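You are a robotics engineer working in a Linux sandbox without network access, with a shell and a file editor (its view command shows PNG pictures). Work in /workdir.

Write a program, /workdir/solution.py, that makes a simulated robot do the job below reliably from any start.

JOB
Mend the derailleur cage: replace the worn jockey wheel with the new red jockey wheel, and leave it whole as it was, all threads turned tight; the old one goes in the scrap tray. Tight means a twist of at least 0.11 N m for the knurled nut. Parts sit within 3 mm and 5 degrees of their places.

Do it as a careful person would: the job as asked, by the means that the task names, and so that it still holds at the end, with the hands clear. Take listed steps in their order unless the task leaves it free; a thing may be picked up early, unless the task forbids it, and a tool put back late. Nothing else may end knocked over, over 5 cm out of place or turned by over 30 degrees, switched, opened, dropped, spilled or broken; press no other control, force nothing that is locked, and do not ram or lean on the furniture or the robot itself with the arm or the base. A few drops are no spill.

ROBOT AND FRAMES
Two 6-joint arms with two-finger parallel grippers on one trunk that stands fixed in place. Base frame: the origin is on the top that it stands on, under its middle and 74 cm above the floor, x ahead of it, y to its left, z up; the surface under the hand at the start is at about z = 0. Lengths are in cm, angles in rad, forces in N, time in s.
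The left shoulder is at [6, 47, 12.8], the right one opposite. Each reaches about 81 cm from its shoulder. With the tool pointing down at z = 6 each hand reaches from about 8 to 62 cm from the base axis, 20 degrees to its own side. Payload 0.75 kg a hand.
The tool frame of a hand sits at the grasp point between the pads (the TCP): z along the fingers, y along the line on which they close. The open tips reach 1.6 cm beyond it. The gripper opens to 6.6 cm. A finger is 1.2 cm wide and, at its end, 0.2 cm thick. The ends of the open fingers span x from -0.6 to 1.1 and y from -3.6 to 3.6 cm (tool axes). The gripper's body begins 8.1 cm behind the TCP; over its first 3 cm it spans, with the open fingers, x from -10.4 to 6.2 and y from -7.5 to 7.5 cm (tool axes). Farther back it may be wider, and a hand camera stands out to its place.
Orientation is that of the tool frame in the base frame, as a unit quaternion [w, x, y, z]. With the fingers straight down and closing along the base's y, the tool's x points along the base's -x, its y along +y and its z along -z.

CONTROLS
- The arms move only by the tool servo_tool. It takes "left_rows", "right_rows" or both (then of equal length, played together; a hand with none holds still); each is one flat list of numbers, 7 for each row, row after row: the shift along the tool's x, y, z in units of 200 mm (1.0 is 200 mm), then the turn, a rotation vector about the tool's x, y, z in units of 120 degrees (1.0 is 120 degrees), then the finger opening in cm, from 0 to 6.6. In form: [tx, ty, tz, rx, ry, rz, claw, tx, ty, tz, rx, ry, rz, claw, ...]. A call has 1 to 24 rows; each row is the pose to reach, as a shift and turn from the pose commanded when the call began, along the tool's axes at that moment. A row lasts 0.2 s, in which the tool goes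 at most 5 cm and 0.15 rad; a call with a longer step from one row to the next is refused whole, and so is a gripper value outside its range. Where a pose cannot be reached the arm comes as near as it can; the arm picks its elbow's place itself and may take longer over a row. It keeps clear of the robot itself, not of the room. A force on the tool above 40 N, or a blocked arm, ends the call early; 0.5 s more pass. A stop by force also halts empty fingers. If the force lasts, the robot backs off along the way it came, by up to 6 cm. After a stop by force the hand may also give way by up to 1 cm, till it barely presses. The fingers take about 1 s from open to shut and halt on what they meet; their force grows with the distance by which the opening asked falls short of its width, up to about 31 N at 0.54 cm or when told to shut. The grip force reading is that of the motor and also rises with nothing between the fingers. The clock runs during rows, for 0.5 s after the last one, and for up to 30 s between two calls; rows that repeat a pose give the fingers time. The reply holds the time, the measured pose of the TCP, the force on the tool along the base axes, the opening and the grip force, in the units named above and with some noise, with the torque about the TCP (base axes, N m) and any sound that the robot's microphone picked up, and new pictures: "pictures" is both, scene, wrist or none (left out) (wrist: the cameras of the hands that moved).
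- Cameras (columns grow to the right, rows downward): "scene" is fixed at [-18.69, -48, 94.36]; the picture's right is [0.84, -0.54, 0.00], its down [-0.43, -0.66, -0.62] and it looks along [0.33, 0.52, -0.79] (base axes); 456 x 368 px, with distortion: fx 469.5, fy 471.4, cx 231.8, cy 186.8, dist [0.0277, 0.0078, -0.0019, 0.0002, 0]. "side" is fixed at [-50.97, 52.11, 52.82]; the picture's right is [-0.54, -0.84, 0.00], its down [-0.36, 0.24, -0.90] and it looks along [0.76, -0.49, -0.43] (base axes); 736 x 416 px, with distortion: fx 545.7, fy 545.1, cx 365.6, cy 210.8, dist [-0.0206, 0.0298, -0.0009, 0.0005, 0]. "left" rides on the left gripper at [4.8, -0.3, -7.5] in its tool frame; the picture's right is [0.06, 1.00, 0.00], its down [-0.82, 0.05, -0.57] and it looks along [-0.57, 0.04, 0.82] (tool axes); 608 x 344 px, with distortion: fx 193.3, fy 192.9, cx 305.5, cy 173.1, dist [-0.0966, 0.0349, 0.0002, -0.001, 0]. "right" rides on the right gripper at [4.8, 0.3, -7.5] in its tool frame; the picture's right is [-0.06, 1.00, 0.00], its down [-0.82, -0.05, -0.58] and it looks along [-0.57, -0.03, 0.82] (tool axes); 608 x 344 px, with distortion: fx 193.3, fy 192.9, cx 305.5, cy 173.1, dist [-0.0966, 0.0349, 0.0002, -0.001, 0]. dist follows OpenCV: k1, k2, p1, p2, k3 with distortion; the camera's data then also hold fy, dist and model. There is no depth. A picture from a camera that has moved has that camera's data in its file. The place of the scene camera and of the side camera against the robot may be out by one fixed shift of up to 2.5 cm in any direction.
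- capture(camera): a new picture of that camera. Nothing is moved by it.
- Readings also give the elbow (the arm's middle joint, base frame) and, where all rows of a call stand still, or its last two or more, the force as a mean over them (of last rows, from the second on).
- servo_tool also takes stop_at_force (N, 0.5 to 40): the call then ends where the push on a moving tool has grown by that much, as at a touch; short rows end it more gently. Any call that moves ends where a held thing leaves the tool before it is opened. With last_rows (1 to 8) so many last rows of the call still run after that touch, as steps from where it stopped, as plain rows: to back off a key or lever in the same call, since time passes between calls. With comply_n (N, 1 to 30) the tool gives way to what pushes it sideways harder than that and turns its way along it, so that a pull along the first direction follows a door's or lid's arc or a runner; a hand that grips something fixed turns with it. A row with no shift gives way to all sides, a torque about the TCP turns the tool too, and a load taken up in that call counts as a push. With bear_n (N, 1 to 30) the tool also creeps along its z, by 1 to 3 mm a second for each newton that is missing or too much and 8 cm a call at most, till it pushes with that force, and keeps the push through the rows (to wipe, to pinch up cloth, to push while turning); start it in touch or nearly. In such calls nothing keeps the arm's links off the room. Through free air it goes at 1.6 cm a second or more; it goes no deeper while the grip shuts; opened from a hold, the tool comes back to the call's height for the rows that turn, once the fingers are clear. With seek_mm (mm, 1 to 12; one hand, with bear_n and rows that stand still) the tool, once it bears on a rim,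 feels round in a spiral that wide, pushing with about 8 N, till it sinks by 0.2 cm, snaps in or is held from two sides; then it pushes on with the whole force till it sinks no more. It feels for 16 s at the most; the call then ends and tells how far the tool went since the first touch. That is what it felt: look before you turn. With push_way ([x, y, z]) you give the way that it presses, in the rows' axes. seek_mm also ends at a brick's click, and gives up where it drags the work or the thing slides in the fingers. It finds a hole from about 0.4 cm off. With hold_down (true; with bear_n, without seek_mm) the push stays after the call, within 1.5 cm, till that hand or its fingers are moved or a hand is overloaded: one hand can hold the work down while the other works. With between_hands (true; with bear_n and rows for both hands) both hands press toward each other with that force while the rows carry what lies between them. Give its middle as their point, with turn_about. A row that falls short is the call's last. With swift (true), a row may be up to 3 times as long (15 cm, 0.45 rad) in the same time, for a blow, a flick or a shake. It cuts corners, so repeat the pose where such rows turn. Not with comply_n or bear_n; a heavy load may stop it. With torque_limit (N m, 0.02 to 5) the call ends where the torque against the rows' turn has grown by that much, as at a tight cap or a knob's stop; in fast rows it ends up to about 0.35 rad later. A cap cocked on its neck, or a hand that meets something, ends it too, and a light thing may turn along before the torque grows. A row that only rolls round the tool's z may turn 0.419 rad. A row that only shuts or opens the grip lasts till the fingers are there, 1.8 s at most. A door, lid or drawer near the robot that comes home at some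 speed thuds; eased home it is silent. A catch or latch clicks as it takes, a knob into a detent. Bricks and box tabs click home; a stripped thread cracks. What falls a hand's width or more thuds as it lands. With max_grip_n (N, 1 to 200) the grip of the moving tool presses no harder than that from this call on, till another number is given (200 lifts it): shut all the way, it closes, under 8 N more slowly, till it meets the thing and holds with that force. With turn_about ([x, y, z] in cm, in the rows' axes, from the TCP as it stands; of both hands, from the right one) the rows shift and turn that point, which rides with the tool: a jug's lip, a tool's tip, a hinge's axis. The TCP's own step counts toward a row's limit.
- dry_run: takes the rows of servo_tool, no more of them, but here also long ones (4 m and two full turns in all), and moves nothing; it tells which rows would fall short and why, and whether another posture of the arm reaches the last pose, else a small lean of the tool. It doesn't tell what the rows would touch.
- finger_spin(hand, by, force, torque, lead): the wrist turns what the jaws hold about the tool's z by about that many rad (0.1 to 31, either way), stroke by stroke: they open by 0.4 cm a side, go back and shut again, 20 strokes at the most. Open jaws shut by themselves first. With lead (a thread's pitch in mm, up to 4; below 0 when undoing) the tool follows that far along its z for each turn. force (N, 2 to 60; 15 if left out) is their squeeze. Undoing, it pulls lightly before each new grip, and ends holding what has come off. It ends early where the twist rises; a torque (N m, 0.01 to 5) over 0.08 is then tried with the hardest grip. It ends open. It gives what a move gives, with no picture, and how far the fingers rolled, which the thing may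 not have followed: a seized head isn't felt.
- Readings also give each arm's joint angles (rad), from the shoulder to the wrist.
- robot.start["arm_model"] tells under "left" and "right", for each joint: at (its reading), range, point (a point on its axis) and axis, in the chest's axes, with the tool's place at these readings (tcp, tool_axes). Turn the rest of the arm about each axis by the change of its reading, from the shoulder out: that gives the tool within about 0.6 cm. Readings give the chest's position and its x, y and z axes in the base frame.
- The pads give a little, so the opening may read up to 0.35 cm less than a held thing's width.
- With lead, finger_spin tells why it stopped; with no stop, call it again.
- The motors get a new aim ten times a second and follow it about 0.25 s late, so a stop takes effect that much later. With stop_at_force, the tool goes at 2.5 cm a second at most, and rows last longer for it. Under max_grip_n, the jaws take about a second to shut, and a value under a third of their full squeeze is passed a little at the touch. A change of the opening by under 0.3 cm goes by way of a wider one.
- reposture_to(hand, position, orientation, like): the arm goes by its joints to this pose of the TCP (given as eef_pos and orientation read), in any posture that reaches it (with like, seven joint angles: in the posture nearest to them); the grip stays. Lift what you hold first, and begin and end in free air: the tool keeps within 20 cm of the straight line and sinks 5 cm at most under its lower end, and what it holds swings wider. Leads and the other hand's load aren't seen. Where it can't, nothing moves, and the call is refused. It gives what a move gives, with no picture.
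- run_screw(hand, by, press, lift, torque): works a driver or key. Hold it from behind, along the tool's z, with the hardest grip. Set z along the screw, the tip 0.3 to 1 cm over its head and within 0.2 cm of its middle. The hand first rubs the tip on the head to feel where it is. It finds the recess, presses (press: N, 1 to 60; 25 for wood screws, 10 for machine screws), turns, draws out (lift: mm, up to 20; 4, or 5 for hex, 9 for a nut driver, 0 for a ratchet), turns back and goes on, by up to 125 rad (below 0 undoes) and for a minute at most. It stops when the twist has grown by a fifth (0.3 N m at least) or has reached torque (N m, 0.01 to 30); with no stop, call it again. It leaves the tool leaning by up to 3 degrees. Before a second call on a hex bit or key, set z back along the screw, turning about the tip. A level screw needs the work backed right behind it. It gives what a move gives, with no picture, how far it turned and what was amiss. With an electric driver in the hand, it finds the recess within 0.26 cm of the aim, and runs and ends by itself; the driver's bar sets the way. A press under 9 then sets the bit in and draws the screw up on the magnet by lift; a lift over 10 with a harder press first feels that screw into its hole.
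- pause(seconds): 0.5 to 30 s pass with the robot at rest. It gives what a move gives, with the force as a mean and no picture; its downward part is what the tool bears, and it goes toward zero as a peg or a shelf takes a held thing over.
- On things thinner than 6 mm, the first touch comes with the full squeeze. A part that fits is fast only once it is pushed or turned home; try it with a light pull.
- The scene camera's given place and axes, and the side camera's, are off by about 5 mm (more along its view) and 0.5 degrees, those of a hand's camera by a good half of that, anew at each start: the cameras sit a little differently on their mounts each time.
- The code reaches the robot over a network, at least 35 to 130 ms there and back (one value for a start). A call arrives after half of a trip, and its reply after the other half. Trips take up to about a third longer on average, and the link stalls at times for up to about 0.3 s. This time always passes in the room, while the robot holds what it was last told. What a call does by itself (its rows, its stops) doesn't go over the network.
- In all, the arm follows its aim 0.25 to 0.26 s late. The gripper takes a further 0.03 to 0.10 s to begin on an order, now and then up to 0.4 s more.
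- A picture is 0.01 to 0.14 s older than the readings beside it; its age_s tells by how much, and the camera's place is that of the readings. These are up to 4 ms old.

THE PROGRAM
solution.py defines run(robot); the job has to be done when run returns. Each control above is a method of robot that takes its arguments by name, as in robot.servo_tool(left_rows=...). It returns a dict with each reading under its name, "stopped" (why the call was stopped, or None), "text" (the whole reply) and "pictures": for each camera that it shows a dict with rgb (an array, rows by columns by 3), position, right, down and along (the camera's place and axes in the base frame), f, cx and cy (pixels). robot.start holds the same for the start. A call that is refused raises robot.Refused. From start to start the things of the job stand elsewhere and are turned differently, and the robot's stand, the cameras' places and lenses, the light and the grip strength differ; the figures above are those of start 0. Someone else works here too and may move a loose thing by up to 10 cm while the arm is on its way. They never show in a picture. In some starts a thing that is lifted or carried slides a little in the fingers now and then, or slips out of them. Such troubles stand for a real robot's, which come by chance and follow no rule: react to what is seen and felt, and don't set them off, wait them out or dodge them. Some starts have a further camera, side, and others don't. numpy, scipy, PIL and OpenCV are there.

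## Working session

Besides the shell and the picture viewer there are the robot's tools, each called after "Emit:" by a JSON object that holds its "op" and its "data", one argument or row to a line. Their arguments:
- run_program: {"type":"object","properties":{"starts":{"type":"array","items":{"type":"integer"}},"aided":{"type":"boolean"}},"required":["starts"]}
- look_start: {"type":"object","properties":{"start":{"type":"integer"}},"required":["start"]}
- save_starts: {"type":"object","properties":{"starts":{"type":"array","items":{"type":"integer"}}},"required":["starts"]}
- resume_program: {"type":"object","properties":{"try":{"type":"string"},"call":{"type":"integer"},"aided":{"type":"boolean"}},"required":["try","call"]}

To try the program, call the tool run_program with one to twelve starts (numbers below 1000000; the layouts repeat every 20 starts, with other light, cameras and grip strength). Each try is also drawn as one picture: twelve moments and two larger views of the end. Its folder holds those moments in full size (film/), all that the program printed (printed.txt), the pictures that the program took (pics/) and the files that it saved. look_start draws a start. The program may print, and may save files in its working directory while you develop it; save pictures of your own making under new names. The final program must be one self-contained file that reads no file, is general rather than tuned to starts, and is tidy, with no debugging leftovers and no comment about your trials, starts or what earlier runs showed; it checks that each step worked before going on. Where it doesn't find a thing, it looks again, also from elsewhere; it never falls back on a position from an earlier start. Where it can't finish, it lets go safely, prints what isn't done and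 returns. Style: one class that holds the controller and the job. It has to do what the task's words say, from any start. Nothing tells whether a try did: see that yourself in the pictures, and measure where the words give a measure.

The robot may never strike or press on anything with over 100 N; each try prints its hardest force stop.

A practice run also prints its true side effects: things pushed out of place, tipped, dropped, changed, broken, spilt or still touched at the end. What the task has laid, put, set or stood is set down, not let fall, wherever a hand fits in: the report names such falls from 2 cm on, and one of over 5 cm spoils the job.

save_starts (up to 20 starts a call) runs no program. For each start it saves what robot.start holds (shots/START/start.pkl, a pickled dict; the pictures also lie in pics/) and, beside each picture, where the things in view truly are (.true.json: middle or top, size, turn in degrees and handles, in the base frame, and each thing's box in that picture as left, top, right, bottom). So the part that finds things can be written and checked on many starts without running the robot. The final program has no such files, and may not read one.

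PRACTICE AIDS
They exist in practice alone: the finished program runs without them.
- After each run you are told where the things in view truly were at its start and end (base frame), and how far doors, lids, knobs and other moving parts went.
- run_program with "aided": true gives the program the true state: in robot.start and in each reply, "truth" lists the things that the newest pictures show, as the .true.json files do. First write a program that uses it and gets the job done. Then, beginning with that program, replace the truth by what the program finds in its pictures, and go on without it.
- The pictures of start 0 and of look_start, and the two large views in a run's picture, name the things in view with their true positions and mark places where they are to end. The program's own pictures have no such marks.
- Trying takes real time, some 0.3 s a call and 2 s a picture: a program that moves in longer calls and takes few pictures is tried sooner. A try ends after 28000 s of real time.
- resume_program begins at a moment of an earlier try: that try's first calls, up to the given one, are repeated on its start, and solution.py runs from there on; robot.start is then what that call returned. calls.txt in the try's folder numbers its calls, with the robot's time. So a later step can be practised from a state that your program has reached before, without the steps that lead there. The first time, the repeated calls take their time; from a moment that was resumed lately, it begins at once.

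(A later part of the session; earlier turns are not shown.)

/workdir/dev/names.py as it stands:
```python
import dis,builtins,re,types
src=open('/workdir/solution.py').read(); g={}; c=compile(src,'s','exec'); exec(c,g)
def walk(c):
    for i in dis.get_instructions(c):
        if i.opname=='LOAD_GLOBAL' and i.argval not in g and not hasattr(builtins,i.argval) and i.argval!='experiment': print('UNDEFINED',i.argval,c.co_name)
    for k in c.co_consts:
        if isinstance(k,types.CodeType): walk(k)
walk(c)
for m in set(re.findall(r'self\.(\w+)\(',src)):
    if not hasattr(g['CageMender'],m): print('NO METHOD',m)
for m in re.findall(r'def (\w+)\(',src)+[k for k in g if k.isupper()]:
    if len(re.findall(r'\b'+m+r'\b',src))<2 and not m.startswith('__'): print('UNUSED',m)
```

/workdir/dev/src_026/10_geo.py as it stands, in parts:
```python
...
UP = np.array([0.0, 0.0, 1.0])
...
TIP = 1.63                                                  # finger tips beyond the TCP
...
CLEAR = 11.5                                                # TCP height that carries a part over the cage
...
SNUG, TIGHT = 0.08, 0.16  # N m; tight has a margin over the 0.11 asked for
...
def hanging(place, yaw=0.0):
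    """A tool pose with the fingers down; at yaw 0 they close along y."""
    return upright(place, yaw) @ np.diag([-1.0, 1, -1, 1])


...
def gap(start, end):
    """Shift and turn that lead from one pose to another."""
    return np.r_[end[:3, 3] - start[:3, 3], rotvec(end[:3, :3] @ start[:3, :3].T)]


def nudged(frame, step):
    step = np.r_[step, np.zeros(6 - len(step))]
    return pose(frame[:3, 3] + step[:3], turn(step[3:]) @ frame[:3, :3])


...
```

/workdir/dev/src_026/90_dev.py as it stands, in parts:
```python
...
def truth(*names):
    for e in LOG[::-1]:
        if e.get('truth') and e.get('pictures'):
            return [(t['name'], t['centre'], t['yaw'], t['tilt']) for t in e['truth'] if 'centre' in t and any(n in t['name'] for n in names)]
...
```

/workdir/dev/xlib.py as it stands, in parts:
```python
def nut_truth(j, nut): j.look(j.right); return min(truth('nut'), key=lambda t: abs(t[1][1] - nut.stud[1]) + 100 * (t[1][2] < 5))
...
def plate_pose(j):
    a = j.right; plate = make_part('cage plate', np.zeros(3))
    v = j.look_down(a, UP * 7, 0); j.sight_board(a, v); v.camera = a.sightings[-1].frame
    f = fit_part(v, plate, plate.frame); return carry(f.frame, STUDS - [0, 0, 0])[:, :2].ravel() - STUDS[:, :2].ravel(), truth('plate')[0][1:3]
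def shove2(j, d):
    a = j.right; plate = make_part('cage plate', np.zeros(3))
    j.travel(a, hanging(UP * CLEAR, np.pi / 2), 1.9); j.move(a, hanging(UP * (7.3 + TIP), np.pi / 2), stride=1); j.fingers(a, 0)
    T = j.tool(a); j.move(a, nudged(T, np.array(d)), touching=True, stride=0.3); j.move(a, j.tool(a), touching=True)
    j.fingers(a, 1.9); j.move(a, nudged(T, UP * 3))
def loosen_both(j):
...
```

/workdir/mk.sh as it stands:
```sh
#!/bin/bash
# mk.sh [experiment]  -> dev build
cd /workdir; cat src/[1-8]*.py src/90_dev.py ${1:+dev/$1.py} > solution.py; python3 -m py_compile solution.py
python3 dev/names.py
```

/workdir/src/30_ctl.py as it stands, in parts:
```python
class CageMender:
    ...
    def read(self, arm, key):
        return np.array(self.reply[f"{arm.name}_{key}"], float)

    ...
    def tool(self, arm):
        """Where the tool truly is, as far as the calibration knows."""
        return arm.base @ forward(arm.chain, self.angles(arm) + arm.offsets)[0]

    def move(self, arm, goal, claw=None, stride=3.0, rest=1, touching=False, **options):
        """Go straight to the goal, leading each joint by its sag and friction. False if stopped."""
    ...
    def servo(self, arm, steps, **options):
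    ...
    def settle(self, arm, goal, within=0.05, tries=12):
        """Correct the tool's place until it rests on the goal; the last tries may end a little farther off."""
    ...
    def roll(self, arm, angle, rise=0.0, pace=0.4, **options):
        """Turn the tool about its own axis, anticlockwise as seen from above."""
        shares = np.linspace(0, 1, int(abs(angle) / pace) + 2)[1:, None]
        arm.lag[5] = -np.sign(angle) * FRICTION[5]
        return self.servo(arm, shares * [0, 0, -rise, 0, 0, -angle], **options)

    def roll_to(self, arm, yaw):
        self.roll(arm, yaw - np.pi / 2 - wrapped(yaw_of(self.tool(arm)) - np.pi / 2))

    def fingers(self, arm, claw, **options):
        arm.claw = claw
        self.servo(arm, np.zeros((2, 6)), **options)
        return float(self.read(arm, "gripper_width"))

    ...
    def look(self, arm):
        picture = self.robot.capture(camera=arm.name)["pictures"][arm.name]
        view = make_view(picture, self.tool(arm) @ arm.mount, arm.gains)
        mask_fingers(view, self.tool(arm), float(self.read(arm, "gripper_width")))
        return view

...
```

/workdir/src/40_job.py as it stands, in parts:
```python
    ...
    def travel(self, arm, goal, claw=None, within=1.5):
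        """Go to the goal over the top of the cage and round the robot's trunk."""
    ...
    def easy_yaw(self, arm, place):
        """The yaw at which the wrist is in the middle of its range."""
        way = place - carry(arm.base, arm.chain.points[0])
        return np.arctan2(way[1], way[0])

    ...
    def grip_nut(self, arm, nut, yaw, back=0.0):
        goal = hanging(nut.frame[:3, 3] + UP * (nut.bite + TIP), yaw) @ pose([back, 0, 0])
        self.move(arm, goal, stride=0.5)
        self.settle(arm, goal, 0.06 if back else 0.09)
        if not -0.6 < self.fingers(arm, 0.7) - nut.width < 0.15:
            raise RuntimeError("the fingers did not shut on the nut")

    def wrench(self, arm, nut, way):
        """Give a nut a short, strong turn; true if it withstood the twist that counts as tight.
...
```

View /workdir/v/a.png

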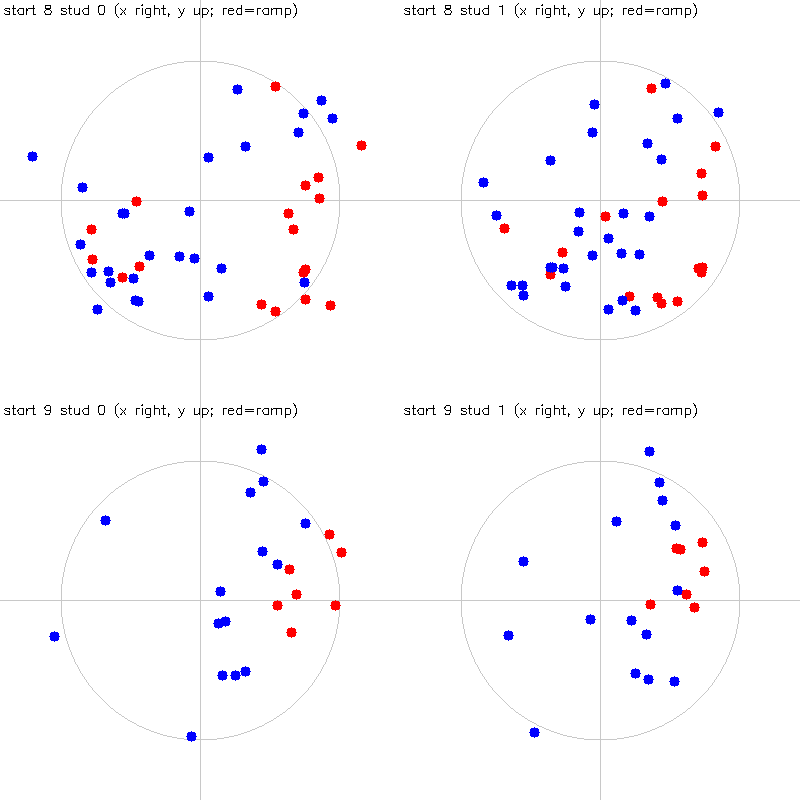

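```bash
cd /workdir && cat >> dev/xlib.py <<'E'
def undo(j, nut):
    a = j.right; way = 1
    j.travel(a, hanging(nut.stud + UP * CLEAR, 1.4), 3.0)
    yaw = j.easy_yaw(a, nut.stud) - 0.1 - 0.25 * way
    j.roll_to(a, yaw); j.fingers(a, 4.5); j.grip_nut(a, nut, yaw, 0.55)
    press = np.array([-0.7, -0.4 * way, -0.1, 0, 0, 0]); m = ['%.0f' % nut_truth(j, nut)[2]]
    j.servo(a, [press / 2, press])
    for k in range(4):
        j.roll(a, 0.1, pace=0.15); M = j.read(a, 'moment')[2]; t = nut_truth(j, nut)
        m.append('%.0f:%.2f' % (t[2], (M + j.read(a, 'moment')[2]) / 2))
    j.servo(a, [-press / 2, -press]); j.fingers(a, 4.5)
    j.move(a, hanging(nut.frame[:3, 3] + UP * (nut.height + TIP), yaw), stride=0.5); j.fingers(a, 3.0)
    while nut_truth(j, nut)[2] < -40: j.wrench(a, nut, 1)
    j.roll_to(a, 0.5); j.grip_nut(a, nut, 0.5); j.roll(a, 0.7); j.fingers(a, 3.0)
    return ' '.join(m)
def push_plate(j, way, n=4):
    a = j.right
    j.travel(a, hanging(UP * CLEAR, np.pi / 2), 1.9); g = hanging(UP * (7.3 + TIP), np.pi / 2); j.move(a, g, stride=1); j.settle(a, g, 0.1)
    j.servo(a, np.zeros((15, 6)), bear_n=n, push_way=[float(v) for v in g[:3, :3].T @ way]); r = (gap(g, j.tool(a))[:3], j.read(a, 'contact_force'), j.reply['stopped']); j.look(a)
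    print('  push', *r, truth('plate')[0][1:3])
    j.move(a, g); j.move(a, nudged(g, UP * 3))
E
cat dev/xlib.py > dev/x18.py; cat >> dev/x18.py <<'E'
def experiment(j):
    nuts = loosen_both(j); a = j.right
    for n in nuts: j.travel(a, hanging(n.stud + UP * CLEAR, 0.5), 3.0); j.grip_nut(a, n, 0.5); j.roll(a, 0.7); j.fingers(a, 3.0)
    for k in range(5):
        shove2(j, [-0.5, 0.15, 0]); print(*plate_pose(j))
        for n in nuts:
            j.travel(a, hanging(n.stud + UP * CLEAR, np.pi), 3.0); j.grip_nut(a, n, np.pi); j.roll(a, -3.1, pace=0.2, torque_limit=SNUG); j.fingers(a, 3.0)
            y = nut_truth(j, n)[2]; w = j.wrench(a, n, -1); print('  down', y, w, nut_truth(j, n)[2], end='')
        print()
        if k % 2 == 0: push_plate(j, [1, 0, 0])
        print('  ', *plate_pose(j))
        for n in nuts: print('  undo', undo(j, n))
E
./mk.sh x18
```

```text
UNUSED resumed
UNUSED run_down
UNUSED breakaway
UNUSED quick
```

Emit:
{"op": "run_program", "data": {
  "starts": [8,9],
  "aided": true
}}

```text
start 8: the program ran to its end; ended at 1485 s after 1329 calls; force stops 0; side effects: cage plate is still touched; picture: runs/043_start8/film.png
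truly, at the start (base frame, cm): red jockey wheel middle [12.0, 4.2, 5.4], turned -90.0 degrees; bearing seal middle [12.0, 4.2, 6.0], turned -90.0 degrees; red jockey wheel middle [10.0, -26.8, 2.2], turned -73.0 degrees; bearing seal middle [12.0, -4.2, 6.0], turned -90.0 degrees; dust cover middle [12.0, -4.2, 6.4], turned -90.0 degrees; cage plate middle [12.0, 0.0, 7.3], turned -90.0 degrees; knurled nut middle [12.0, 4.2, 7.7], turned -90.0 degrees; knurled nut middle [12.0, -4.2, 7.7], turned -90.0 degrees; worn jockey wheel middle [12.0, -4.2, 5.4], turned -90.0 degrees; scrap tray top [12.0, 28.0, 0.4], turned -90.0 degrees; leaflet middle [36.8, 6.5, 13.3], turned -105.0 degrees; oil can middle [49.8, 43.0, 9.3], turned -104.0 degrees; scrap tray middle [12.0, 28.0, 1.5], turned -90.0 degrees; wheel rest middle [10.0, -26.8, 0.9], turned -73.0 degrees
truly, at the end (base frame, cm): red jockey wheel middle [12.0, 4.2, 5.4], turned -90.0 degrees; bearing seal middle [12.0, 4.2, 6.0], turned -90.0 degrees; red jockey wheel middle [10.0, -26.8, 2.2], turned -73.0 degrees; bearing seal middle [12.0, -4.2, 6.0], turned -90.0 degrees; dust cover middle [12.0, -4.2, 6.4], turned -90.0 degrees; cage plate middle [12.1, 0.0, 7.3], turned -90.0 degrees; knurled nut middle [12.0, 4.2, 7.7], turned 15.0 degrees; knurled nut middle [12.0, -4.2, 7.7], turned 26.0 degrees; worn jockey wheel middle [12.0, -4.2, 5.4], turned -90.0 degrees; scrap tray top [12.0, 28.0, 0.4], turned -90.0 degrees; leaflet middle [36.8, 6.5, 13.3], turned -105.0 degrees; scrap tray middle [12.0, 28.0, 1.5], turned -90.0 degrees; oil can middle [49.8, 43.0, 9.3], turned -104.0 degrees; wheel rest middle [10.0, -26.8, 0.9], turned -73.0 degrees
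[-0.11 -0.02 -0.   -0.02] ([12.0, 0.0, 7.3], -91.0)
  down -145.0 False -145.0  down -144.0 True -144.0
  push [ 0.75 -0.09 -0.16] [-4.  -0.3  3.7] None ([12.1, 0.0, 7.3], -90.0)
   [ 0.12 -0.11  0.01 -0.11] ([12.1, 0.0, 7.3], -90.0)
  undo -145 -140:-0.23 -134:-0.25 -129:-0.26 -123:-0.24
  undo -144 -144:-0.13 -141:-0.25 -136:-0.24 -131:-0.21
[-0.08 -0.09 -0.1  -0.09] ([11.9, 0.0, 7.3], -90.0)
  down -77.0 True -90.0  down -135.0 True -133.0
   [-0.1  -0.12  0.   -0.12] ([12.0, -0.1, 7.3], -90.0)
  undo -90 -85:-0.09 -79:-0.06 -73:-0.06 -67:-0.03
  undo -133 -133:-0.17 -132:-0.23 -126:-0.08 -121:-0.04
[-0.05  0.01 -0.07  0.01] ([11.9, 0.1, 7.3], -90.0)
  down -84.0 True -90.0  down -75.0 True -90.0
  push [ 0.82 -0.12 -0.03] [-4.9  0.7 -2.8] None ([12.1, 0.0, 7.3], -90.0)
   [ 0.1  -0.02  0.06 -0.02] ([12.1, 0.0, 7.3], -90.0)
  undo -90 -90:-0.19 -90:-0.16 -87:-0.25 -84:-0.23
  undo -90 -85:-0.21 -79:-0.18 -74:-0.16 -68:-0.12
[-0.08 -0.07  0.02 -0.07] ([12.0, 0.0, 7.3], -91.0)
  down -143.0 True -143.0  down -87.0 True -90.0
   [-0.08 -0.05  0.02 -0.05] ([12.0, 0.0, 7.3], -91.0)
  undo -143 -143:-0.27 -138:-0.26 -132:-0.26 -127:-0.21
  undo -90 -84:-0.07 -78:-0.06 -73:-0.13 -67:-0.07
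[-0.07 -0.08 -0.04 -0.08] ([11.9, 0.0, 7.3], -90.0)
  down -140.0 True -140.0  down -144.0 True -144.0
  push [ 0.76 -0.18 -0.15] [-4.2 -1.7  3.5] None ([12.1, -0.1, 7.3], -90.0)
   [ 0.1  -0.08  0.07 -0.08] ([12.1, 0.0, 7.3], -90.0)
  undo -140 -140:-0.27 -135:-0.28 -129:-0.28 -124:-0.23
  undo -144 -144:-0.23 -140:-0.27 -135:-0.20 -130:-0.25
calls 1330 pics 140 cpu 18

start 9: the program ran to its end; ended at 1795 s after 1491 calls; force stops 0; side effects: none; picture: runs/043_start9/film.png
truly, at the start (base frame, cm): red jockey wheel middle [12.0, 4.2, 5.4], turned -90.0 degrees; bearing seal middle [12.0, 4.2, 6.0], turned -90.0 degrees; dust cover middle [12.0, 4.2, 6.4], turned -90.0 degrees; red jockey wheel middle [20.0, -17.6, 2.2], turned -96.0 degrees; bearing seal middle [12.0, -4.2, 6.0], turned -90.0 degrees; cage plate middle [12.0, 0.0, 7.3], turned -90.0 degrees; knurled nut middle [12.0, 4.2, 7.7], turned -90.0 degrees; knurled nut middle [12.0, -4.2, 7.7], turned -90.0 degrees; worn jockey wheel middle [12.0, -4.2, 5.4], turned -90.0 degrees; scrap tray top [12.0, 28.0, 0.4], turned -90.0 degrees; leaflet middle [43.4, -11.2, 13.3], turned -82.0 degrees; wheel rest middle [20.0, -17.6, 0.9], turned -96.0 degrees; oil can middle [49.8, 43.1, 9.3], turned -104.0 degrees; scrap tray middle [12.0, 28.0, 1.5], turned -90.0 degrees
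truly, at the end (base frame, cm): red jockey wheel middle [12.0, 4.2, 5.4], turned -90.0 degrees; bearing seal middle [12.0, 4.2, 6.0], turned -90.0 degrees; dust cover middle [12.0, 4.2, 6.4], turned -90.0 degrees; red jockey wheel middle [20.0, -17.6, 2.2], turned -96.0 degrees; bearing seal middle [12.0, -4.2, 6.0], turned -90.0 degrees; cage plate middle [12.1, 0.0, 7.3], turned -90.0 degrees; knurled nut middle [12.0, 4.2, 7.7], turned 17.0 degrees; knurled nut middle [12.0, -4.2, 7.7], turned 14.0 degrees; worn jockey wheel middle [12.0, -4.2, 5.4], turned -90.0 degrees; scrap tray top [12.0, 28.0, 0.4], turned -90.0 degrees; wheel rest middle [20.0, -17.6, 0.9], turned -96.0 degrees; scrap tray middle [12.0, 28.0, 1.5], turned -90.0 degrees; oil can middle [49.8, 43.1, 9.3], turned -104.0 degrees; leaflet middle [43.4, -11.2, 13.3], turned -82.0 degrees
[-0.02 -0.05  0.03 -0.05] ([12.0, -0.1, 7.3], -91.0)
  down -144.0 False -144.0  down -146.0 True -146.0
  push [ 0.69 -0.05 -0.11] [-3.8 -3.8  3.6] None ([12.1, -0.1, 7.3], -90.0)
   [ 0.1  -0.    0.05 -0.  ] ([12.1, 0.0, 7.3], -90.0)
  undo -144 -138:-0.27 -133:-0.26 -128:-0.23 -123:-0.28
  undo -146 -146:-0.18 -145:-0.18 -141:-0.07 -135:-0.01
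[-0.03  0.02  0.04  0.02] ([12.0, 0.0, 7.3], -91.0)
  down -144.0 True -142.0  down -144.0 False -144.0
   [ 0.   -0.05  0.02 -0.05] ([12.0, -0.1, 7.3], -91.0)
  undo -142 -140:-0.24 -134:-0.12 -128:-0.06 -123:-0.01
  undo -144 -142:-0.10 -136:-0.08 -131:-0.10 -125:-0.03
[ 0.03  0.09 -0.02  0.09] ([12.0, 0.1, 7.3], -90.0)
  down -144.0 False -144.0  down -144.0 False -144.0
  push [0.75 0.24 0.52] [-4.6 -5.  -1. ] None ([12.1, 0.1, 7.3], -90.0)
   [0.11 0.09 0.06 0.09] ([12.1, 0.0, 7.3], -90.0)
  undo -144 -144:-0.21 -139:-0.07 -133:-0.08 -127:-0.07
  undo -144 -139:-0.25 -133:-0.02 -128:-0.08 -122:-0.06
[-0.04  0.08  0.01  0.08] ([12.0, 0.0, 7.3], -91.0)
  down -144.0 True -144.0  down -145.0 True -144.0
   [ 0.01  0.04 -0.02  0.04] ([12.0, 0.0, 7.3], -90.0)
  undo -144 -143:-0.21 -138:-0.07 -132:-0.05 -126:-0.05
  undo -144 -138:-0.02 -133:-0.06 -127:-0.08 -121:-0.08
[-0.04 -0.04 -0.04 -0.04] ([12.0, -0.1, 7.3], -90.0)
  down -144.0 True -144.0  down -145.0 True -145.0
  push [ 0.71 -0.09 -0.15] [-3.2 -4.5  3.3] None ([12.1, 0.0, 7.3], -90.0)
   [ 0.09 -0.    0.06 -0.  ] ([12.1, 0.0, 7.3], -90.0)
  undo -144 -144:-0.18 -143:-0.23 -137:-0.08 -132:-0.23
  undo -145 -140:-0.26 -136:-0.25 -134:-0.23 -130:-0.25
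calls 1492 pics 150 cpu 19
```

```bash
cd /workdir && cat >> dev/xlib.py <<'E'
def fine_undo(j, nut):
    a = j.right; way = 1
    j.travel(a, hanging(nut.stud + UP * CLEAR, 1.4), 3.0)
    yaw = j.easy_yaw(a, nut.stud) - 0.1
    j.roll_to(a, yaw); j.fingers(a, 4.5); j.grip_nut(a, nut, yaw, 0.55)
    j.roll(a, -0.04); y0 = nut_truth(j, nut)[2]
    press = np.array([-0.7, -0.1 * way, -0.1, 0, 0, 0]); m = ['%.0f' % y0]
    j.servo(a, [press / 2, press])
    for k in range(26):
        j.roll(a, 0.012, pace=0.15); M = j.read(a, 'moment')[2]; t = nut_truth(j, nut)
        m.append('%.0f:%.0f' % (t[2] - y0, -50 * (M + j.read(a, 'moment')[2])))
        if t[2] - y0 > 6: break
    j.servo(a, [-press / 2, -press]); j.fingers(a, 4.5)
    j.move(a, hanging(nut.frame[:3, 3] + UP * (nut.height + TIP), yaw), stride=0.5); j.fingers(a, 3.0)
    while nut_truth(j, nut)[2] < -60: j.wrench(a, nut, 1)
    j.roll_to(a, 0.5); j.grip_nut(a, nut, 0.5); j.roll(a, 0.9); j.fingers(a, 3.0)
    return ' '.join(m)
E
cat dev/xlib.py > dev/x18.py; cat >> dev/x18.py <<'E'
def experiment(j):
    nuts = loosen_both(j); a = j.right
    for n in nuts: j.travel(a, hanging(n.stud + UP * CLEAR, 0.5), 3.0); j.grip_nut(a, n, 0.5); j.roll(a, 0.7); j.fingers(a, 3.0)
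    for k in range(4):
        shove2(j, [-0.3, 0.2, 0]); print(*plate_pose(j))
        for n in nuts:
            j.travel(a, hanging(n.stud + UP * CLEAR, np.pi), 3.0); j.grip_nut(a, n, np.pi); j.roll(a, -3.1, pace=0.2, torque_limit=SNUG); j.fingers(a, 3.0)
            y = nut_truth(j, n)[2]; w = j.wrench(a, n, -1), j.wrench(a, n, -1); print('  down', y, w, nut_truth(j, n)[2], end='')
        print()
        if k % 2: shove2(j, [0, -0.4, 0]); print('  ', *plate_pose(j))
        for n in nuts: print('  undo', fine_undo(j, n))
E
./mk.sh x18
```

```text
UNUSED resumed
UNUSED run_down
UNUSED breakaway
UNUSED quick
UNUSED push_plate
```

Emit:
{"op": "run_program", "data": {
  "starts": [8,9],
  "aided": true
}}

```text
start 8: the program ran to its end; ended at 1374 s after 1351 calls; force stops 0; side effects: none; picture: runs/044_start8/film.png
truly, at the start (base frame, cm): red jockey wheel middle [12.0, 4.2, 5.4], turned -90.0 degrees; bearing seal middle [12.0, 4.2, 6.0], turned -90.0 degrees; red jockey wheel middle [10.0, -26.8, 2.2], turned -73.0 degrees; bearing seal middle [12.0, -4.2, 6.0], turned -90.0 degrees; dust cover middle [12.0, -4.2, 6.4], turned -90.0 degrees; cage plate middle [12.0, 0.0, 7.3], turned -90.0 degrees; knurled nut middle [12.0, 4.2, 7.7], turned -90.0 degrees; knurled nut middle [12.0, -4.2, 7.7], turned -90.0 degrees; worn jockey wheel middle [12.0, -4.2, 5.4], turned -90.0 degrees; scrap tray top [12.0, 28.0, 0.4], turned -90.0 degrees; leaflet middle [36.8, 6.5, 13.3], turned -105.0 degrees; oil can middle [49.8, 43.0, 9.3], turned -104.0 degrees; scrap tray middle [12.0, 28.0, 1.5], turned -90.0 degrees; wheel rest middle [10.0, -26.8, 0.9], turned -73.0 degrees
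truly, at the end (base frame, cm): red jockey wheel middle [12.0, 4.2, 5.4], turned -90.0 degrees; bearing seal middle [12.0, 4.2, 6.0], turned -90.0 degrees; red jockey wheel middle [10.0, -26.8, 2.2], turned -73.0 degrees; bearing seal middle [12.0, -4.2, 6.0], turned -90.0 degrees; dust cover middle [12.0, -4.2, 6.4], turned -90.0 degrees; cage plate middle [12.0, -0.1, 7.3], turned -89.0 degrees; knurled nut middle [12.0, 4.2, 7.7], turned -3.0 degrees; knurled nut middle [12.0, -4.2, 7.7], turned -1.0 degrees; worn jockey wheel middle [12.0, -4.2, 5.4], turned -90.0 degrees; scrap tray top [12.0, 28.0, 0.4], turned -90.0 degrees; leaflet middle [36.8, 6.5, 13.3], turned -105.0 degrees; scrap tray middle [12.0, 28.0, 1.5], turned -90.0 degrees; oil can middle [49.8, 43.0, 9.3], turned -104.0 degrees; wheel rest middle [10.0, -26.8, 0.9], turned -73.0 degrees
[0.01 0.03 0.04 0.03] ([12.0, 0.1, 7.3], -90.0)
  down -142.0 (True, True) -141.0  down -142.0 (True, True) -141.0
  undo -141 0:5 0:19 0:18 0:20 0:11 0:13 0:20 0:24 1:21 1:26 2:22 3:24 3:22 3:22 5:25 5:21 5:25 6:25 6:25 7:22
  undo -141 0:7 0:18 1:7 2:9 2:8 3:5 4:10 4:6 5:8 6:8 7:8
[-0.09 -0.08 -0.05 -0.08] ([11.9, -0.1, 7.3], -90.0)
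  down -80.0 (True, True) -90.0  down -74.0 (True, True) -90.0
   [-0.05 -0.08 -0.06 -0.08] ([12.0, -0.1, 7.3], -90.0)
  undo -90 0:11 0:22 1:10 1:11 2:3 3:7 3:5 5:8 5:11 6:5 7:4
  undo -90 0:1 0:23 1:7 2:10 2:4 3:6 4:5 4:4 5:-0 6:1 7:4
[-0.03  0.02  0.02  0.02] ([12.0, 0.0, 7.3], -90.0)
  down -145.0 (True, True) -145.0  down -143.0 (True, True) -144.0
  undo -145 0:9 0:18 0:24 1:21 1:23 2:24 2:26 3:28 3:16 3:24 3:28 3:24 4:24 4:28 5:21 5:23 5:18 6:24 7:6
  undo -144 0:13 0:18 0:12 0:15 0:17 0:6 0:26 1:5 2:6 3:4 3:6 4:5 5:7 5:7 6:4 7:1
[0.05 0.02 0.07 0.02] ([12.1, 0.0, 7.3], -90.0)
  down -144.0 (True, True) -143.0  down -87.0 (True, True) -90.0
   [ 0.05 -0.13 -0.07 -0.13] ([12.0, -0.1, 7.3], -89.0)
  undo -144 0:-4 1:22 1:16 1:22 1:28 1:26 2:24 2:29 3:26 3:25 4:24 5:25 5:22 6:26 6:23 7:7
  undo -90 0:-1 0:25 0:24 1:6 2:3 3:2 3:6 4:8 5:5 6:4 6:2 7:6
calls 1352 pics 191 cpu 19

start 9: the program ran to its end; ended at 1538 s after 1401 calls; force stops 0; side effects: none; picture: runs/044_start9/film.png
truly, at the start (base frame, cm): red jockey wheel middle [12.0, 4.2, 5.4], turned -90.0 degrees; bearing seal middle [12.0, 4.2, 6.0], turned -90.0 degrees; dust cover middle [12.0, 4.2, 6.4], turned -90.0 degrees; red jockey wheel middle [20.0, -17.6, 2.2], turned -96.0 degrees; bearing seal middle [12.0, -4.2, 6.0], turned -90.0 degrees; cage plate middle [12.0, 0.0, 7.3], turned -90.0 degrees; knurled nut middle [12.0, 4.2, 7.7], turned -90.0 degrees; knurled nut middle [12.0, -4.2, 7.7], turned -90.0 degrees; worn jockey wheel middle [12.0, -4.2, 5.4], turned -90.0 degrees; scrap tray top [12.0, 28.0, 0.4], turned -90.0 degrees; leaflet middle [43.4, -11.2, 13.3], turned -82.0 degrees; wheel rest middle [20.0, -17.6, 0.9], turned -96.0 degrees; oil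 can middle [49.8, 43.1, 9.3], turned -104.0 degrees; scrap tray middle [12.0, 28.0, 1.5], turned -90.0 degrees
truly, at the end (base frame, cm): red jockey wheel middle [12.0, 4.2, 5.4], turned -90.0 degrees; bearing seal middle [12.0, 4.2, 6.0], turned -90.0 degrees; dust cover middle [12.0, 4.2, 6.4], turned -90.0 degrees; red jockey wheel middle [20.0, -17.6, 2.2], turned -96.0 degrees; bearing seal middle [12.0, -4.2, 6.0], turned -90.0 degrees; cage plate middle [12.0, -0.1, 7.3], turned -90.0 degrees; knurled nut middle [12.0, 4.2, 7.7], turned 7.0 degrees; knurled nut middle [12.0, -4.2, 7.7], turned -4.0 degrees; worn jockey wheel middle [12.0, -4.2, 5.4], turned -90.0 degrees; scrap tray top [12.0, 28.0, 0.4], turned -90.0 degrees; wheel rest middle [20.0, -17.6, 0.9], turned -96.0 degrees; scrap tray middle [12.0, 28.0, 1.5], turned -90.0 degrees; oil can middle [49.8, 43.1, 9.3], turned -104.0 degrees; leaflet middle [43.4, -11.2, 13.3], turned -82.0 degrees
[ 0.1  -0.07  0.04 -0.07] ([12.1, 0.0, 7.3], -90.0)
  down -82.0 (True, True) -90.0  down -73.0 (False, True) -90.0
  undo -90 0:1 0:17 0:8 0:24 0:12 0:13 0:12 0:22 0:22 0:18 0:22 1:29 1:19 2:23 2:21 2:16 2:23 3:19 3:13 4:24 4:18 4:22 4:21 4:19 4:19 5:22
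  undo -90 0:2 0:24 1:20 1:25 2:25 2:23 2:26 3:24 3:20 3:22 4:16 4:20 5:26 5:22 5:20 6:22 6:20 7:24
[0.01 0.09 0.02 0.09] ([12.0, 0.1, 7.3], -90.0)
  down -143.0 (True, True) -143.0  down -143.0 (True, True) -143.0
   [ 0.06 -0.08  0.01 -0.08] ([12.0, -0.1, 7.3], -90.0)
  undo -143 0:-1 0:14 0:21 0:25 1:24 1:24 1:26 1:22 1:25 2:4 3:5 3:-0 4:6 5:9 5:7 6:6 7:4
  undo -143 0:-4 0:20 0:15 0:23 0:27 2:11 2:7 3:7 4:3 4:6 5:6 6:6 6:4 7:7
[-0.05  0.03 -0.02  0.03] ([12.0, 0.0, 7.3], -91.0)
  down -143.0 (True, True) -142.0  down -144.0 (False, True) -143.0
  undo -142 0:16 0:16 0:18 0:21 0:24 1:25 1:16 1:21 1:25 1:23 2:24 2:23 3:6 4:5 5:4 6:7 7:5
  undo -144 1:10 1:23 1:7 2:6 3:6 4:7 4:3 5:6 6:6 6:4 7:6
[0.07 0.09 0.02 0.09] ([12.0, 0.1, 7.3], -90.0)
  down -84.0 (True, True) -90.0  down -145.0 (False, True) -145.0
   [ 0.02 -0.08 -0.05 -0.08] ([12.0, -0.1, 7.3], -90.0)
  undo -90 0:4 0:26 1:7 2:6 2:8 3:4 4:3 4:7 5:2 6:6 7:2
  undo -145 0:-0 1:24 1:27 2:23 2:24 3:26 3:29 4:22 4:23 5:4 6:10 6:5 7:5
calls 1402 pics 205 cpu 21
```

```bash
cd /workdir && for d in runs/026_* runs/031_*; do echo -n "$(basename $d):"; grep "grip_nut/fingers" $d/out.txt | head -20 | sed 's/.* g //' | awk '{s+=$1} END {printf "%.0f  ", s/NR}'; done; echo
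cat >> dev/xlib.py <<'E'
def wrench2(self, arm, nut, unpress):
    way = -1; yaw = self.easy_yaw(arm, nut.stud) - 0.1 - 0.25 * way; ys = []
    self.roll_to(arm, yaw); self.fingers(arm, 4.5); self.grip_nut(arm, nut, yaw, 0.55)
    press = np.array([-0.7, -0.4 * way, -0.1, 0, 0, 0])
    self.servo(arm, [press / 2, press])
    withstood = not self.roll(arm, -0.5, pace=0.1, torque_limit=TIGHT)
    if withstood: self.roll(arm, -0.3, pace=0.15)
    ys.append(nut_truth(self, nut)[2])
    if unpress: self.servo(arm, [-press / 2, -press])
    self.fingers(arm, 4.5)
    self.move(arm, hanging(nut.frame[:3, 3] + UP * (nut.height + TIP), yaw), stride=0.5)
    ys.append(nut_truth(self, nut)[2])
    return withstood, ys
def holds(j, nut):
    a = j.right; yaw = j.easy_yaw(a, nut.stud) - 0.1
    j.roll_to(a, yaw); j.grip_nut(a, nut, yaw, 0.55); j.roll(a, -0.03)
    press = np.array([-0.7, -0.1, -0.1, 0, 0, 0]); j.servo(a, [press / 2, press]); m = []
    for k in range(9): j.roll(a, 0.007, pace=0.15); m.append(round(-100 * j.read(a, 'moment')[2]))
    j.roll(a, 0.25, pace=0.15); j.fingers(a, 4.5)
    j.move(a, hanging(nut.frame[:3, 3] + UP * (nut.height + TIP), yaw), stride=0.5)
    return sorted(m)[-3:]
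E
cat dev/xlib.py > dev/x18.py; cat >> dev/x18.py <<'E'
def experiment(j):
    nuts = loosen_both(j); a = j.right
    for n in nuts: j.travel(a, hanging(n.stud + UP * CLEAR, 0.5), 3.0); j.grip_nut(a, n, 0.5); j.roll(a, 0.7); j.fingers(a, 3.0)
    shove2(j, [-0.3, 0.2, 0])
    for n in nuts:
        j.travel(a, hanging(n.stud + UP * CLEAR, np.pi), 3.0); j.grip_nut(a, n, np.pi); j.roll(a, -3.1, pace=0.2, torque_limit=SNUG); j.fingers(a, 3.0)
        for k in range(12):
            j.roll_to(a, 1.7); j.grip_nut(a, n, 1.7); j.roll(a, -0.6, pace=0.2, torque_limit=SNUG); j.fingers(a, 3.0)
            print(k % 2, *wrench2(j, a, n, k % 2), holds(j, n))
E
./mk.sh x18
```

```text
026_start10:33  026_start11:33  026_start12:31  026_start13:33  026_start14:33  026_start16:32  026_start4:33  026_start7:32  026_start8:33  026_start9:29  031_start120:20  031_start17:24  031_start18:33  031_start19:28  031_start221:25  031_start322:33  031_start423:33  031_start8:33  
UNUSED resumed
UNUSED run_down
UNUSED breakaway
UNUSED quick
UNUSED plate_pose
UNUSED undo
UNUSED push_plate
UNUSED fine_undo
```

Emit:
{"op": "run_program", "data": {
  "starts": [8,120,17],
  "aided": true
}}

```text
start 8: the program ran to its end; ended at 1329 s after 1303 calls; force stops 0; side effects: none; picture: runs/045_start8/film.png
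truly, at the start (base frame, cm): red jockey wheel middle [12.0, 4.2, 5.4], turned -90.0 degrees; bearing seal middle [12.0, 4.2, 6.0], turned -90.0 degrees; red jockey wheel middle [10.0, -26.8, 2.2], turned -73.0 degrees; bearing seal middle [12.0, -4.2, 6.0], turned -90.0 degrees; dust cover middle [12.0, -4.2, 6.4], turned -90.0 degrees; cage plate middle [12.0, 0.0, 7.3], turned -90.0 degrees; knurled nut middle [12.0, 4.2, 7.7], turned -90.0 degrees; knurled nut middle [12.0, -4.2, 7.7], turned -90.0 degrees; worn jockey wheel middle [12.0, -4.2, 5.4], turned -90.0 degrees; scrap tray top [12.0, 28.0, 0.4], turned -90.0 degrees; leaflet middle [36.8, 6.5, 13.3], turned -105.0 degrees; oil can middle [49.8, 43.0, 9.3], turned -104.0 degrees; scrap tray middle [12.0, 28.0, 1.5], turned -90.0 degrees; wheel rest middle [10.0, -26.8, 0.9], turned -73.0 degrees
truly, at the end (base frame, cm): red jockey wheel middle [12.0, 4.2, 5.4], turned -90.0 degrees; bearing seal middle [12.0, 4.2, 6.0], turned -90.0 degrees; red jockey wheel middle [10.0, -26.8, 2.2], turned -73.0 degrees; bearing seal middle [12.0, -4.2, 6.0], turned -90.0 degrees; dust cover middle [12.0, -4.2, 6.4], turned -90.0 degrees; cage plate middle [12.1, 0.0, 7.3], turned -90.0 degrees; knurled nut middle [12.0, 4.2, 7.7], turned -75.0 degrees; knurled nut middle [12.0, -4.2, 7.7], turned -81.0 degrees; worn jockey wheel middle [12.0, -4.2, 5.4], turned -90.0 degrees; scrap tray top [12.0, 28.0, 0.4], turned -90.0 degrees; leaflet middle [36.8, 6.5, 13.3], turned -105.0 degrees; scrap tray middle [12.0, 28.0, 1.5], turned -90.0 degrees; oil can middle [49.8, 43.0, 9.3], turned -104.0 degrees; wheel rest middle [10.0, -26.8, 0.9], turned -73.0 degrees
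0 True [-144.0, -144.0] [22, 23, 26]
1 True [-143.0, -143.0] [16, 22, 23]
0 True [-145.0, -145.0] [26, 27, 29]
1 True [-142.0, -142.0] [16, 19, 21]
0 True [-144.0, -144.0] [17, 21, 22]
1 True [-143.0, -143.0] [22, 22, 25]
0 False [-145.0, -145.0] [24, 26, 26]
1 True [-130.0, -130.0] [13, 17, 22]
0 True [-143.0, -143.0] [18, 22, 26]
1 True [-130.0, -130.0] [24, 24, 25]
0 True [-109.0, -109.0] [22, 24, 26]
1 True [-90.0, -90.0] [24, 24, 26]
0 True [-140.0, -140.0] [19, 20, 22]
1 True [-143.0, -143.0] [21, 21, 21]
0 False [-143.0, -143.0] [25, 27, 28]
1 True [-144.0, -143.0] [24, 25, 26]
0 True [-142.0, -141.0] [16, 22, 24]
1 True [-127.0, -127.0] [21, 23, 23]
0 True [-112.0, -112.0] [22, 25, 27]
1 True [-101.0, -101.0] [21, 23, 24]
0 True [-90.0, -90.0] [21, 21, 22]
1 True [-90.0, -90.0] [24, 24, 28]
0 True [-90.0, -90.0] [22, 25, 25]
1 True [-90.0, -90.0] [24, 24, 26]
calls 1304 pics 66 cpu 20

start 120: the program ran to its end; ended at 1378 s after 1243 calls; force stops 0; side effects: cage plate is still touched; picture: runs/045_start120/film.png
truly, at the start (base frame, cm): red jockey wheel middle [12.0, 4.2, 5.4], turned -90.0 degrees; bearing seal middle [12.0, 4.2, 6.0], turned -90.0 degrees; red jockey wheel middle [10.4, -23.2, 2.2], turned -62.0 degrees; bearing seal middle [12.0, -4.2, 6.0], turned -90.0 degrees; dust cover middle [12.0, -4.2, 6.4], turned -90.0 degrees; cage plate middle [12.0, 0.0, 7.3], turned -90.0 degrees; knurled nut middle [12.0, 4.2, 7.7], turned -90.0 degrees; knurled nut middle [12.0, -4.2, 7.7], turned -90.0 degrees; worn jockey wheel middle [12.0, -4.2, 5.4], turned -90.0 degrees; scrap tray top [12.0, 28.0, 0.4], turned -90.0 degrees; leaflet middle [43.2, -1.1, 13.3], turned -88.0 degrees; oil can middle [49.8, 43.1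, 9.3], turned -104.0 degrees; scrap tray middle [12.0, 28.0, 1.5], turned -90.0 degrees; wheel rest middle [10.4, -23.2, 0.9], turned -62.0 degrees
truly, at the end (base frame, cm): red jockey wheel middle [12.0, 4.2, 5.4], turned -90.0 degrees; bearing seal middle [12.0, 4.2, 6.0], turned -90.0 degrees; red jockey wheel middle [10.4, -23.2, 2.2], turned -62.0 degrees; bearing seal middle [12.0, -4.2, 6.0], turned -90.0 degrees; dust cover middle [12.0, -4.2, 6.4], turned -90.0 degrees; cage plate middle [12.0, -0.1, 7.3], turned -90.0 degrees; knurled nut middle [12.0, 4.2, 7.7], turned -120.0 degrees; knurled nut middle [12.0, -4.2, 7.6], turned -135.0 degrees; worn jockey wheel middle [12.0, -4.2, 5.4], turned -90.0 degrees; scrap tray top [12.0, 28.0, 0.4], turned -90.0 degrees; scrap tray middle [12.0, 28.0, 1.5], turned -90.0 degrees; wheel rest middle [10.4, -23.2, 0.9], turned -62.0 degrees; leaflet middle [43.2, -1.1, 13.3], turned -88.0 degrees; oil can middle [49.8, 43.1, 9.3], turned -104.0 degrees
0 False [-144.0, -144.0] [11, 11, 15]
1 False [-144.0, -144.0] [22, 24, 24]
0 True [-144.0, -144.0] [13, 13, 14]
1 True [-144.0, -144.0] [15, 17, 23]
0 True [-131.0, -130.0] [17, 18, 23]
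1 False [-129.0, -129.0] [16, 18, 19]
0 True [-119.0, -119.0] [19, 22, 23]
1 True [-119.0, -119.0] [17, 17, 17]
0 False [-119.0, -119.0] [14, 14, 17]
1 True [-119.0, -119.0] [11, 12, 13]
0 True [-143.0, -143.0] [14, 14, 15]
1 True [-145.0, -145.0] [16, 17, 21]
0 True [-144.0, -144.0] [25, 25, 26]
1 False [-129.0, -129.0] [20, 21, 27]
0 True [-117.0, -117.0] [12, 19, 21]
1 True [-144.0, -144.0] [24, 26, 28]
0 False [-130.0, -130.0] [16, 17, 19]
1 False [-126.0, -126.0] [16, 17, 21]
0 False [-124.0, -124.0] [13, 14, 14]
1 False [-123.0, -123.0] [20, 21, 22]
0 True [-121.0, -121.0] [15, 16, 17]
Traceback (most recent call last):
  File "solution.py", line 1206, in run
    experiment(j) if 'experiment' in globals() else j.run()
    ~~~~~~~~~~^^^
  File "solution.py", line 1367, in experiment
    j.roll_to(a, 1.7); j.grip_nut(a, n, 1.7); j.roll(a, -0.6, pace=0.2, torque_limit=SNUG); j.fingers(a, 3.0)
                       ~~~~~~~~~~^^^^^^^^^^^
  File "solution.py", line 919, in grip_nut
    raise RuntimeError("the fingers did not shut on the nut")
RuntimeError: the fingers did not shut on the nut
calls 1244 pics 64 cpu 20

start 17: the program ran to its end; ended at 1428 s after 1251 calls; force stops 0; side effects: none; picture: runs/045_start17/film.png
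truly, at the start (base frame, cm): red jockey wheel middle [12.0, 4.2, 5.4], turned -90.0 degrees; bearing seal middle [12.0, 4.2, 6.0], turned -90.0 degrees; red jockey wheel middle [13.2, -18.4, 2.2], turned -94.0 degrees; bearing seal middle [12.0, -4.2, 6.0], turned -90.0 degrees; cage plate middle [12.0, 0.0, 7.3], turned -90.0 degrees; knurled nut middle [12.0, 4.2, 7.7], turned -90.0 degrees; knurled nut middle [12.0, -4.2, 7.7], turned -90.0 degrees; worn jockey wheel middle [12.0, -4.2, 5.4], turned -90.0 degrees; scrap tray top [12.0, 28.0, 0.4], turned -90.0 degrees; leaflet middle [40.9, 0.3, 13.3], turned -100.0 degrees; wheel rest middle [13.2, -18.4, 0.9], turned -94.0 degrees; oil can middle [49.8, 43.1, 9.3], turned -104.0 degrees; scrap tray middle [12.0, 28.0, 1.5], turned -90.0 degrees
truly, at the end (base frame, cm): red jockey wheel middle [12.0, 4.2, 5.4], turned -90.0 degrees; bearing seal middle [12.0, 4.2, 6.0], turned -90.0 degrees; red jockey wheel middle [13.2, -18.4, 2.2], turned -94.0 degrees; bearing seal middle [12.0, -4.2, 6.0], turned -90.0 degrees; cage plate middle [12.0, -0.1, 7.3], turned -90.0 degrees; knurled nut middle [12.0, 4.2, 7.7], turned -79.0 degrees; knurled nut middle [12.0, -4.2, 7.7], turned -90.0 degrees; worn jockey wheel middle [12.0, -4.2, 5.4], turned -90.0 degrees; scrap tray top [12.0, 28.0, 0.4], turned -90.0 degrees; wheel rest middle [13.2, -18.4, 0.9], turned -94.0 degrees; scrap tray middle [12.0, 28.0, 1.5], turned -90.0 degrees; leaflet middle [40.9, 0.3, 13.3], turned -100.0 degrees; oil can middle [49.8, 43.1, 9.3], turned -104.0 degrees
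0 True [-90.0, -90.0] [20, 25, 25]
1 True [-90.0, -90.0] [13, 14, 16]
0 True [-90.0, -90.0] [9, 12, 14]
1 True [-90.0, -90.0] [20, 21, 22]
0 False [-87.0, -87.0] [21, 24, 28]
1 False [-90.0, -90.0] [21, 21, 26]
0 False [-90.0, -90.0] [12, 13, 15]
1 False [-90.0, -90.0] [19, 20, 25]
0 True [-90.0, -90.0] [17, 17, 20]
1 False [-90.0, -90.0] [21, 22, 23]
0 False [-90.0, -90.0] [20, 22, 26]
1 True [-90.0, -90.0] [9, 9, 11]
0 False [-141.0, -141.0] [7, 9, 9]
1 True [-144.0, -144.0] [24, 25, 26]
0 True [-130.0, -130.0] [21, 22, 28]
1 True [-115.0, -115.0] [25, 26, 27]
0 True [-105.0, -104.0] [23, 25, 27]
1 False [-91.0, -90.0] [13, 16, 19]
0 True [-90.0, -90.0] [20, 20, 21]
1 False [-90.0, -90.0] [21, 23, 27]
0 False [-90.0, -90.0] [21, 23, 24]
1 True [-90.0, -90.0] [12, 14, 14]
0 False [-90.0, -90.0] [16, 17, 17]
1 True [-90.0, -90.0] [20, 23, 24]
calls 1252 pics 67 cpu 20
```

```bash
cd /workdir && tail -32 runs/045_start120/out.txt | head -22 | cut -c1-170; grep "wrench2/roll " runs/045_start120/out.txt | grep torque_limit | cut -c1-150 | head -12
```

```text
1223 holds/grip_nut/move r 1357.7 [-0.07  3.64  8.66] tilt [-0.2 -0.5] yaw 77 F [1.7 5.7 0.7] Mz 0.06 w 4.49 g 0.1 
1224 holds/grip_nut/settle/move r 1358.7 [-0.15  3.68  9.08] tilt [ 0.3 -0.1] yaw 78 F [-0.2  5.7 -0.6] Mz 0.02 w 4.49 g 0.1 
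1225 holds/grip_nut/fingers r 1360.3 [-0.19  3.68  9.08] tilt [ 0.1 -0.1] yaw 78 F [ 0.9  5.3 -0.1] Mz -0.04 w 1.69 g 19.1 
1226 holds/roll r 1361.2 [-0.2   3.67  9.08] tilt [ 0.1 -0.1] yaw 77 F [ 1.4  5.5 -0.6] Mz 0.19 w 1.69 g 18.9 
1227 holds r 1362.2 [-0.2   3.67  9.09] tilt [ 0.1 -0.9] yaw 77 F [-0.9 -9.2 -6. ] Mz 0.04 w 1.69 g 19.2 
1228 holds/roll r 1363.0 [-0.19  3.68  9.09] tilt [ 0.  -1.2] yaw 77 F [-0.8 -8.2 -5.3] Mz -0.02 w 1.69 g 18.2 
1229 holds/roll r 1363.8 [-0.19  3.68  9.1 ] tilt [-0.1 -1.3] yaw 77 F [-0.5 -7.8 -2.2] Mz -0.16 w 1.69 g 18.4 
1230 holds/roll r 1364.7 [-0.19  3.68  9.1 ] tilt [-0.1 -1.3] yaw 77 F [-0.8 -3.1 -0.5] Mz -0.15 w 1.69 g 18.7 
1231 holds/roll r 1365.5 [-0.19  3.68  9.1 ] tilt [ 0.  -1.2] yaw 77 F [-1.1 -3.2 -0.2] Mz -0.13 w 1.69 g 19.1 
1232 holds/roll r 1366.3 [-0.18  3.66  9.1 ] tilt [ 0.  -1.2] yaw 78 F [-0.1 -5.2 -0.5] Mz -0.14 w 1.68 g 18.2 
1233 holds/roll r 1367.2 [-0.18  3.66  9.1 ] tilt [ 0.  -1.2] yaw 78 F [-0.7 -3.9  0.1] Mz -0.14 w 1.68 g 19.0 
1234 holds/roll r 1368.0 [-0.17  3.66  9.1 ] tilt [ 0.  -1.3] yaw 79 F [-0.5 -4.4  0.6] Mz -0.15 w 1.68 g 18.5 
1235 holds/roll r 1368.8 [-0.17  3.66  9.1 ] tilt [ 0.  -1.3] yaw 79 F [-0.9 -4.1 -0.3] Mz -0.13 w 1.66 g 18.9 
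1236 holds/roll r 1369.7 [-0.17  3.65  9.1 ] tilt [ 0.  -1.3] yaw 79 F [-0.8 -5.2 -0.5] Mz -0.17 w 1.66 g 18.2 
1237 holds/roll r 1370.7 [0.01 3.43 9.09] tilt [ 0.1 -1.7] yaw 93 F [-0.2 -5.4  2.2] Mz -0.16 w 1.54 g 15.3 
1238 holds/fingers r 1372.1 [-0.01  4.01  9.14] tilt [-0.1 -0.2] yaw 94 F [-0.1  3.8 -0.7] Mz -0.04 w 4.54 g 0.1 
1239 holds/move r 1373.6 [ 0.13  4.41 10.4 ] tilt [0.3 0.6] yaw 78 F [ 0.6 -3.4 -0.2] Mz 0.0 w 4.54 g 0.1 
1240 roll_to/roll r 1374.4 [ 0.1   4.46 10.47] tilt [0.2 0.6] yaw 97 F [-1.  -3.2 -1.8] Mz 0.01 w 4.54 g 0.1 
1241 grip_nut/move r 1375.8 [0.13 4.56 9.4 ] tilt [0.3 0.6] yaw 98 F [-0.1  0.7  1.7] Mz 0.0 w 4.54 g 0.0 
1242 grip_nut/settle/move r 1376.9 [0.02 4.22 8.98] tilt [-0.  0.] yaw 98 F [1.  4.4 1.4] Mz 0.02 w 4.54 g 0.0 
1243 grip_nut/fingers r 1378.3 [-0.04  4.15  8.74] tilt [-0.2 -0.1] yaw 97 F [0.5 4.7 1. ] Mz -0.03 w 2.75 g 19.5 
Traceback (most recent call last):
231 wrench2/roll r 282.5 [-0.42 -5.03  9.13] tilt [-0.1 -2.2] yaw 63 F [ -1.4 -16.7   4.5] Mz 0.21 w 1.38 g 15.5 {'torque_limit': 0.16}
282 wrench2/roll r 338.2 [-0.44 -5.11  9.02] tilt [-0.4 -1.6] yaw 63 F [ -2.7 -14.1   2.4] Mz 0.14 w 1.33 g 20.2 {'torque_limit': 0.16}
327 wrench2/roll r 386.1 [-0.2  -4.96  8.9 ] tilt [-0.2 -1.9] yaw 79 F [-1.3  0.5  1.1] Mz -0.17 w 1.57 g 15.8 {'torque_limit': 0.16} stopped in row 4
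385 wrench2/roll r 448.0 [-0.18 -4.88  9.  ] tilt [ 0.2 -2. ] yaw 77 F [0.6 1.6 0.6] Mz -0.04 w 1.63 g 16.6 {'torque_limit': 0.16} stopped in row 4 (r
441 wrench2/roll r 507.5 [-0.24 -4.97  9.06] tilt [-0.  -1.6] yaw 74 F [ 0.4 -1.3  0.3] Mz -0.14 w 1.54 g 15.2 {'torque_limit': 0.16} stopped in row 5
481 wrench2/roll r 551.1 [-0.35 -4.84  9.03] tilt [-0.3 -1.5] yaw 63 F [ -2.1 -13.7   2.8] Mz 0.28 w 1.63 g 17.0 {'torque_limit': 0.16}
524 wrench2/roll r 596.4 [-0.11 -4.55  9.13] tilt [ 0.1 -1.1] yaw 75 F [-0.9  2.4  0.9] Mz -0.22 w 1.8 g 19.9 {'torque_limit': 0.16} stopped in row 4 
571 wrench2/roll r 646.3 [-0.14 -4.85  9.04] tilt [ 0.1 -1.6] yaw 80 F [-0.6  0.3  0.9] Mz -0.1 w 1.66 g 20.4 {'torque_limit': 0.16} stopped in row 3 
623 wrench2/roll r 702.1 [-0.13 -4.4   9.07] tilt [-0.3 -0.8] yaw 63 F [-0.1 -8.5  0.1] Mz 0.11 w 1.78 g 20.3 {'torque_limit': 0.16}
671 wrench2/roll r 753.1 [-0.15 -4.91  9.06] tilt [ 0.1 -1.2] yaw 80 F [-0.9 -1.8  1.7] Mz -0.19 w 1.62 g 16.6 {'torque_limit': 0.16} stopped in row 3
722 wrench2/roll r 807.3 [-0.2  -4.92  9.09] tilt [-0.1 -1.5] yaw 76 F [ 0.1 -0.8  2.1] Mz -0.15 w 1.59 g 19.2 {'torque_limit': 0.16} stopped in row 4
764 wrench2/roll r 851.9 [-0.18 -4.91  9.01] tilt [ 0.  -1.8] yaw 80 F [-1.8 -2.5  1.4] Mz -0.11 w 1.62 g 17.0 {'torque_limit': 0.16} stopped in row 3
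```

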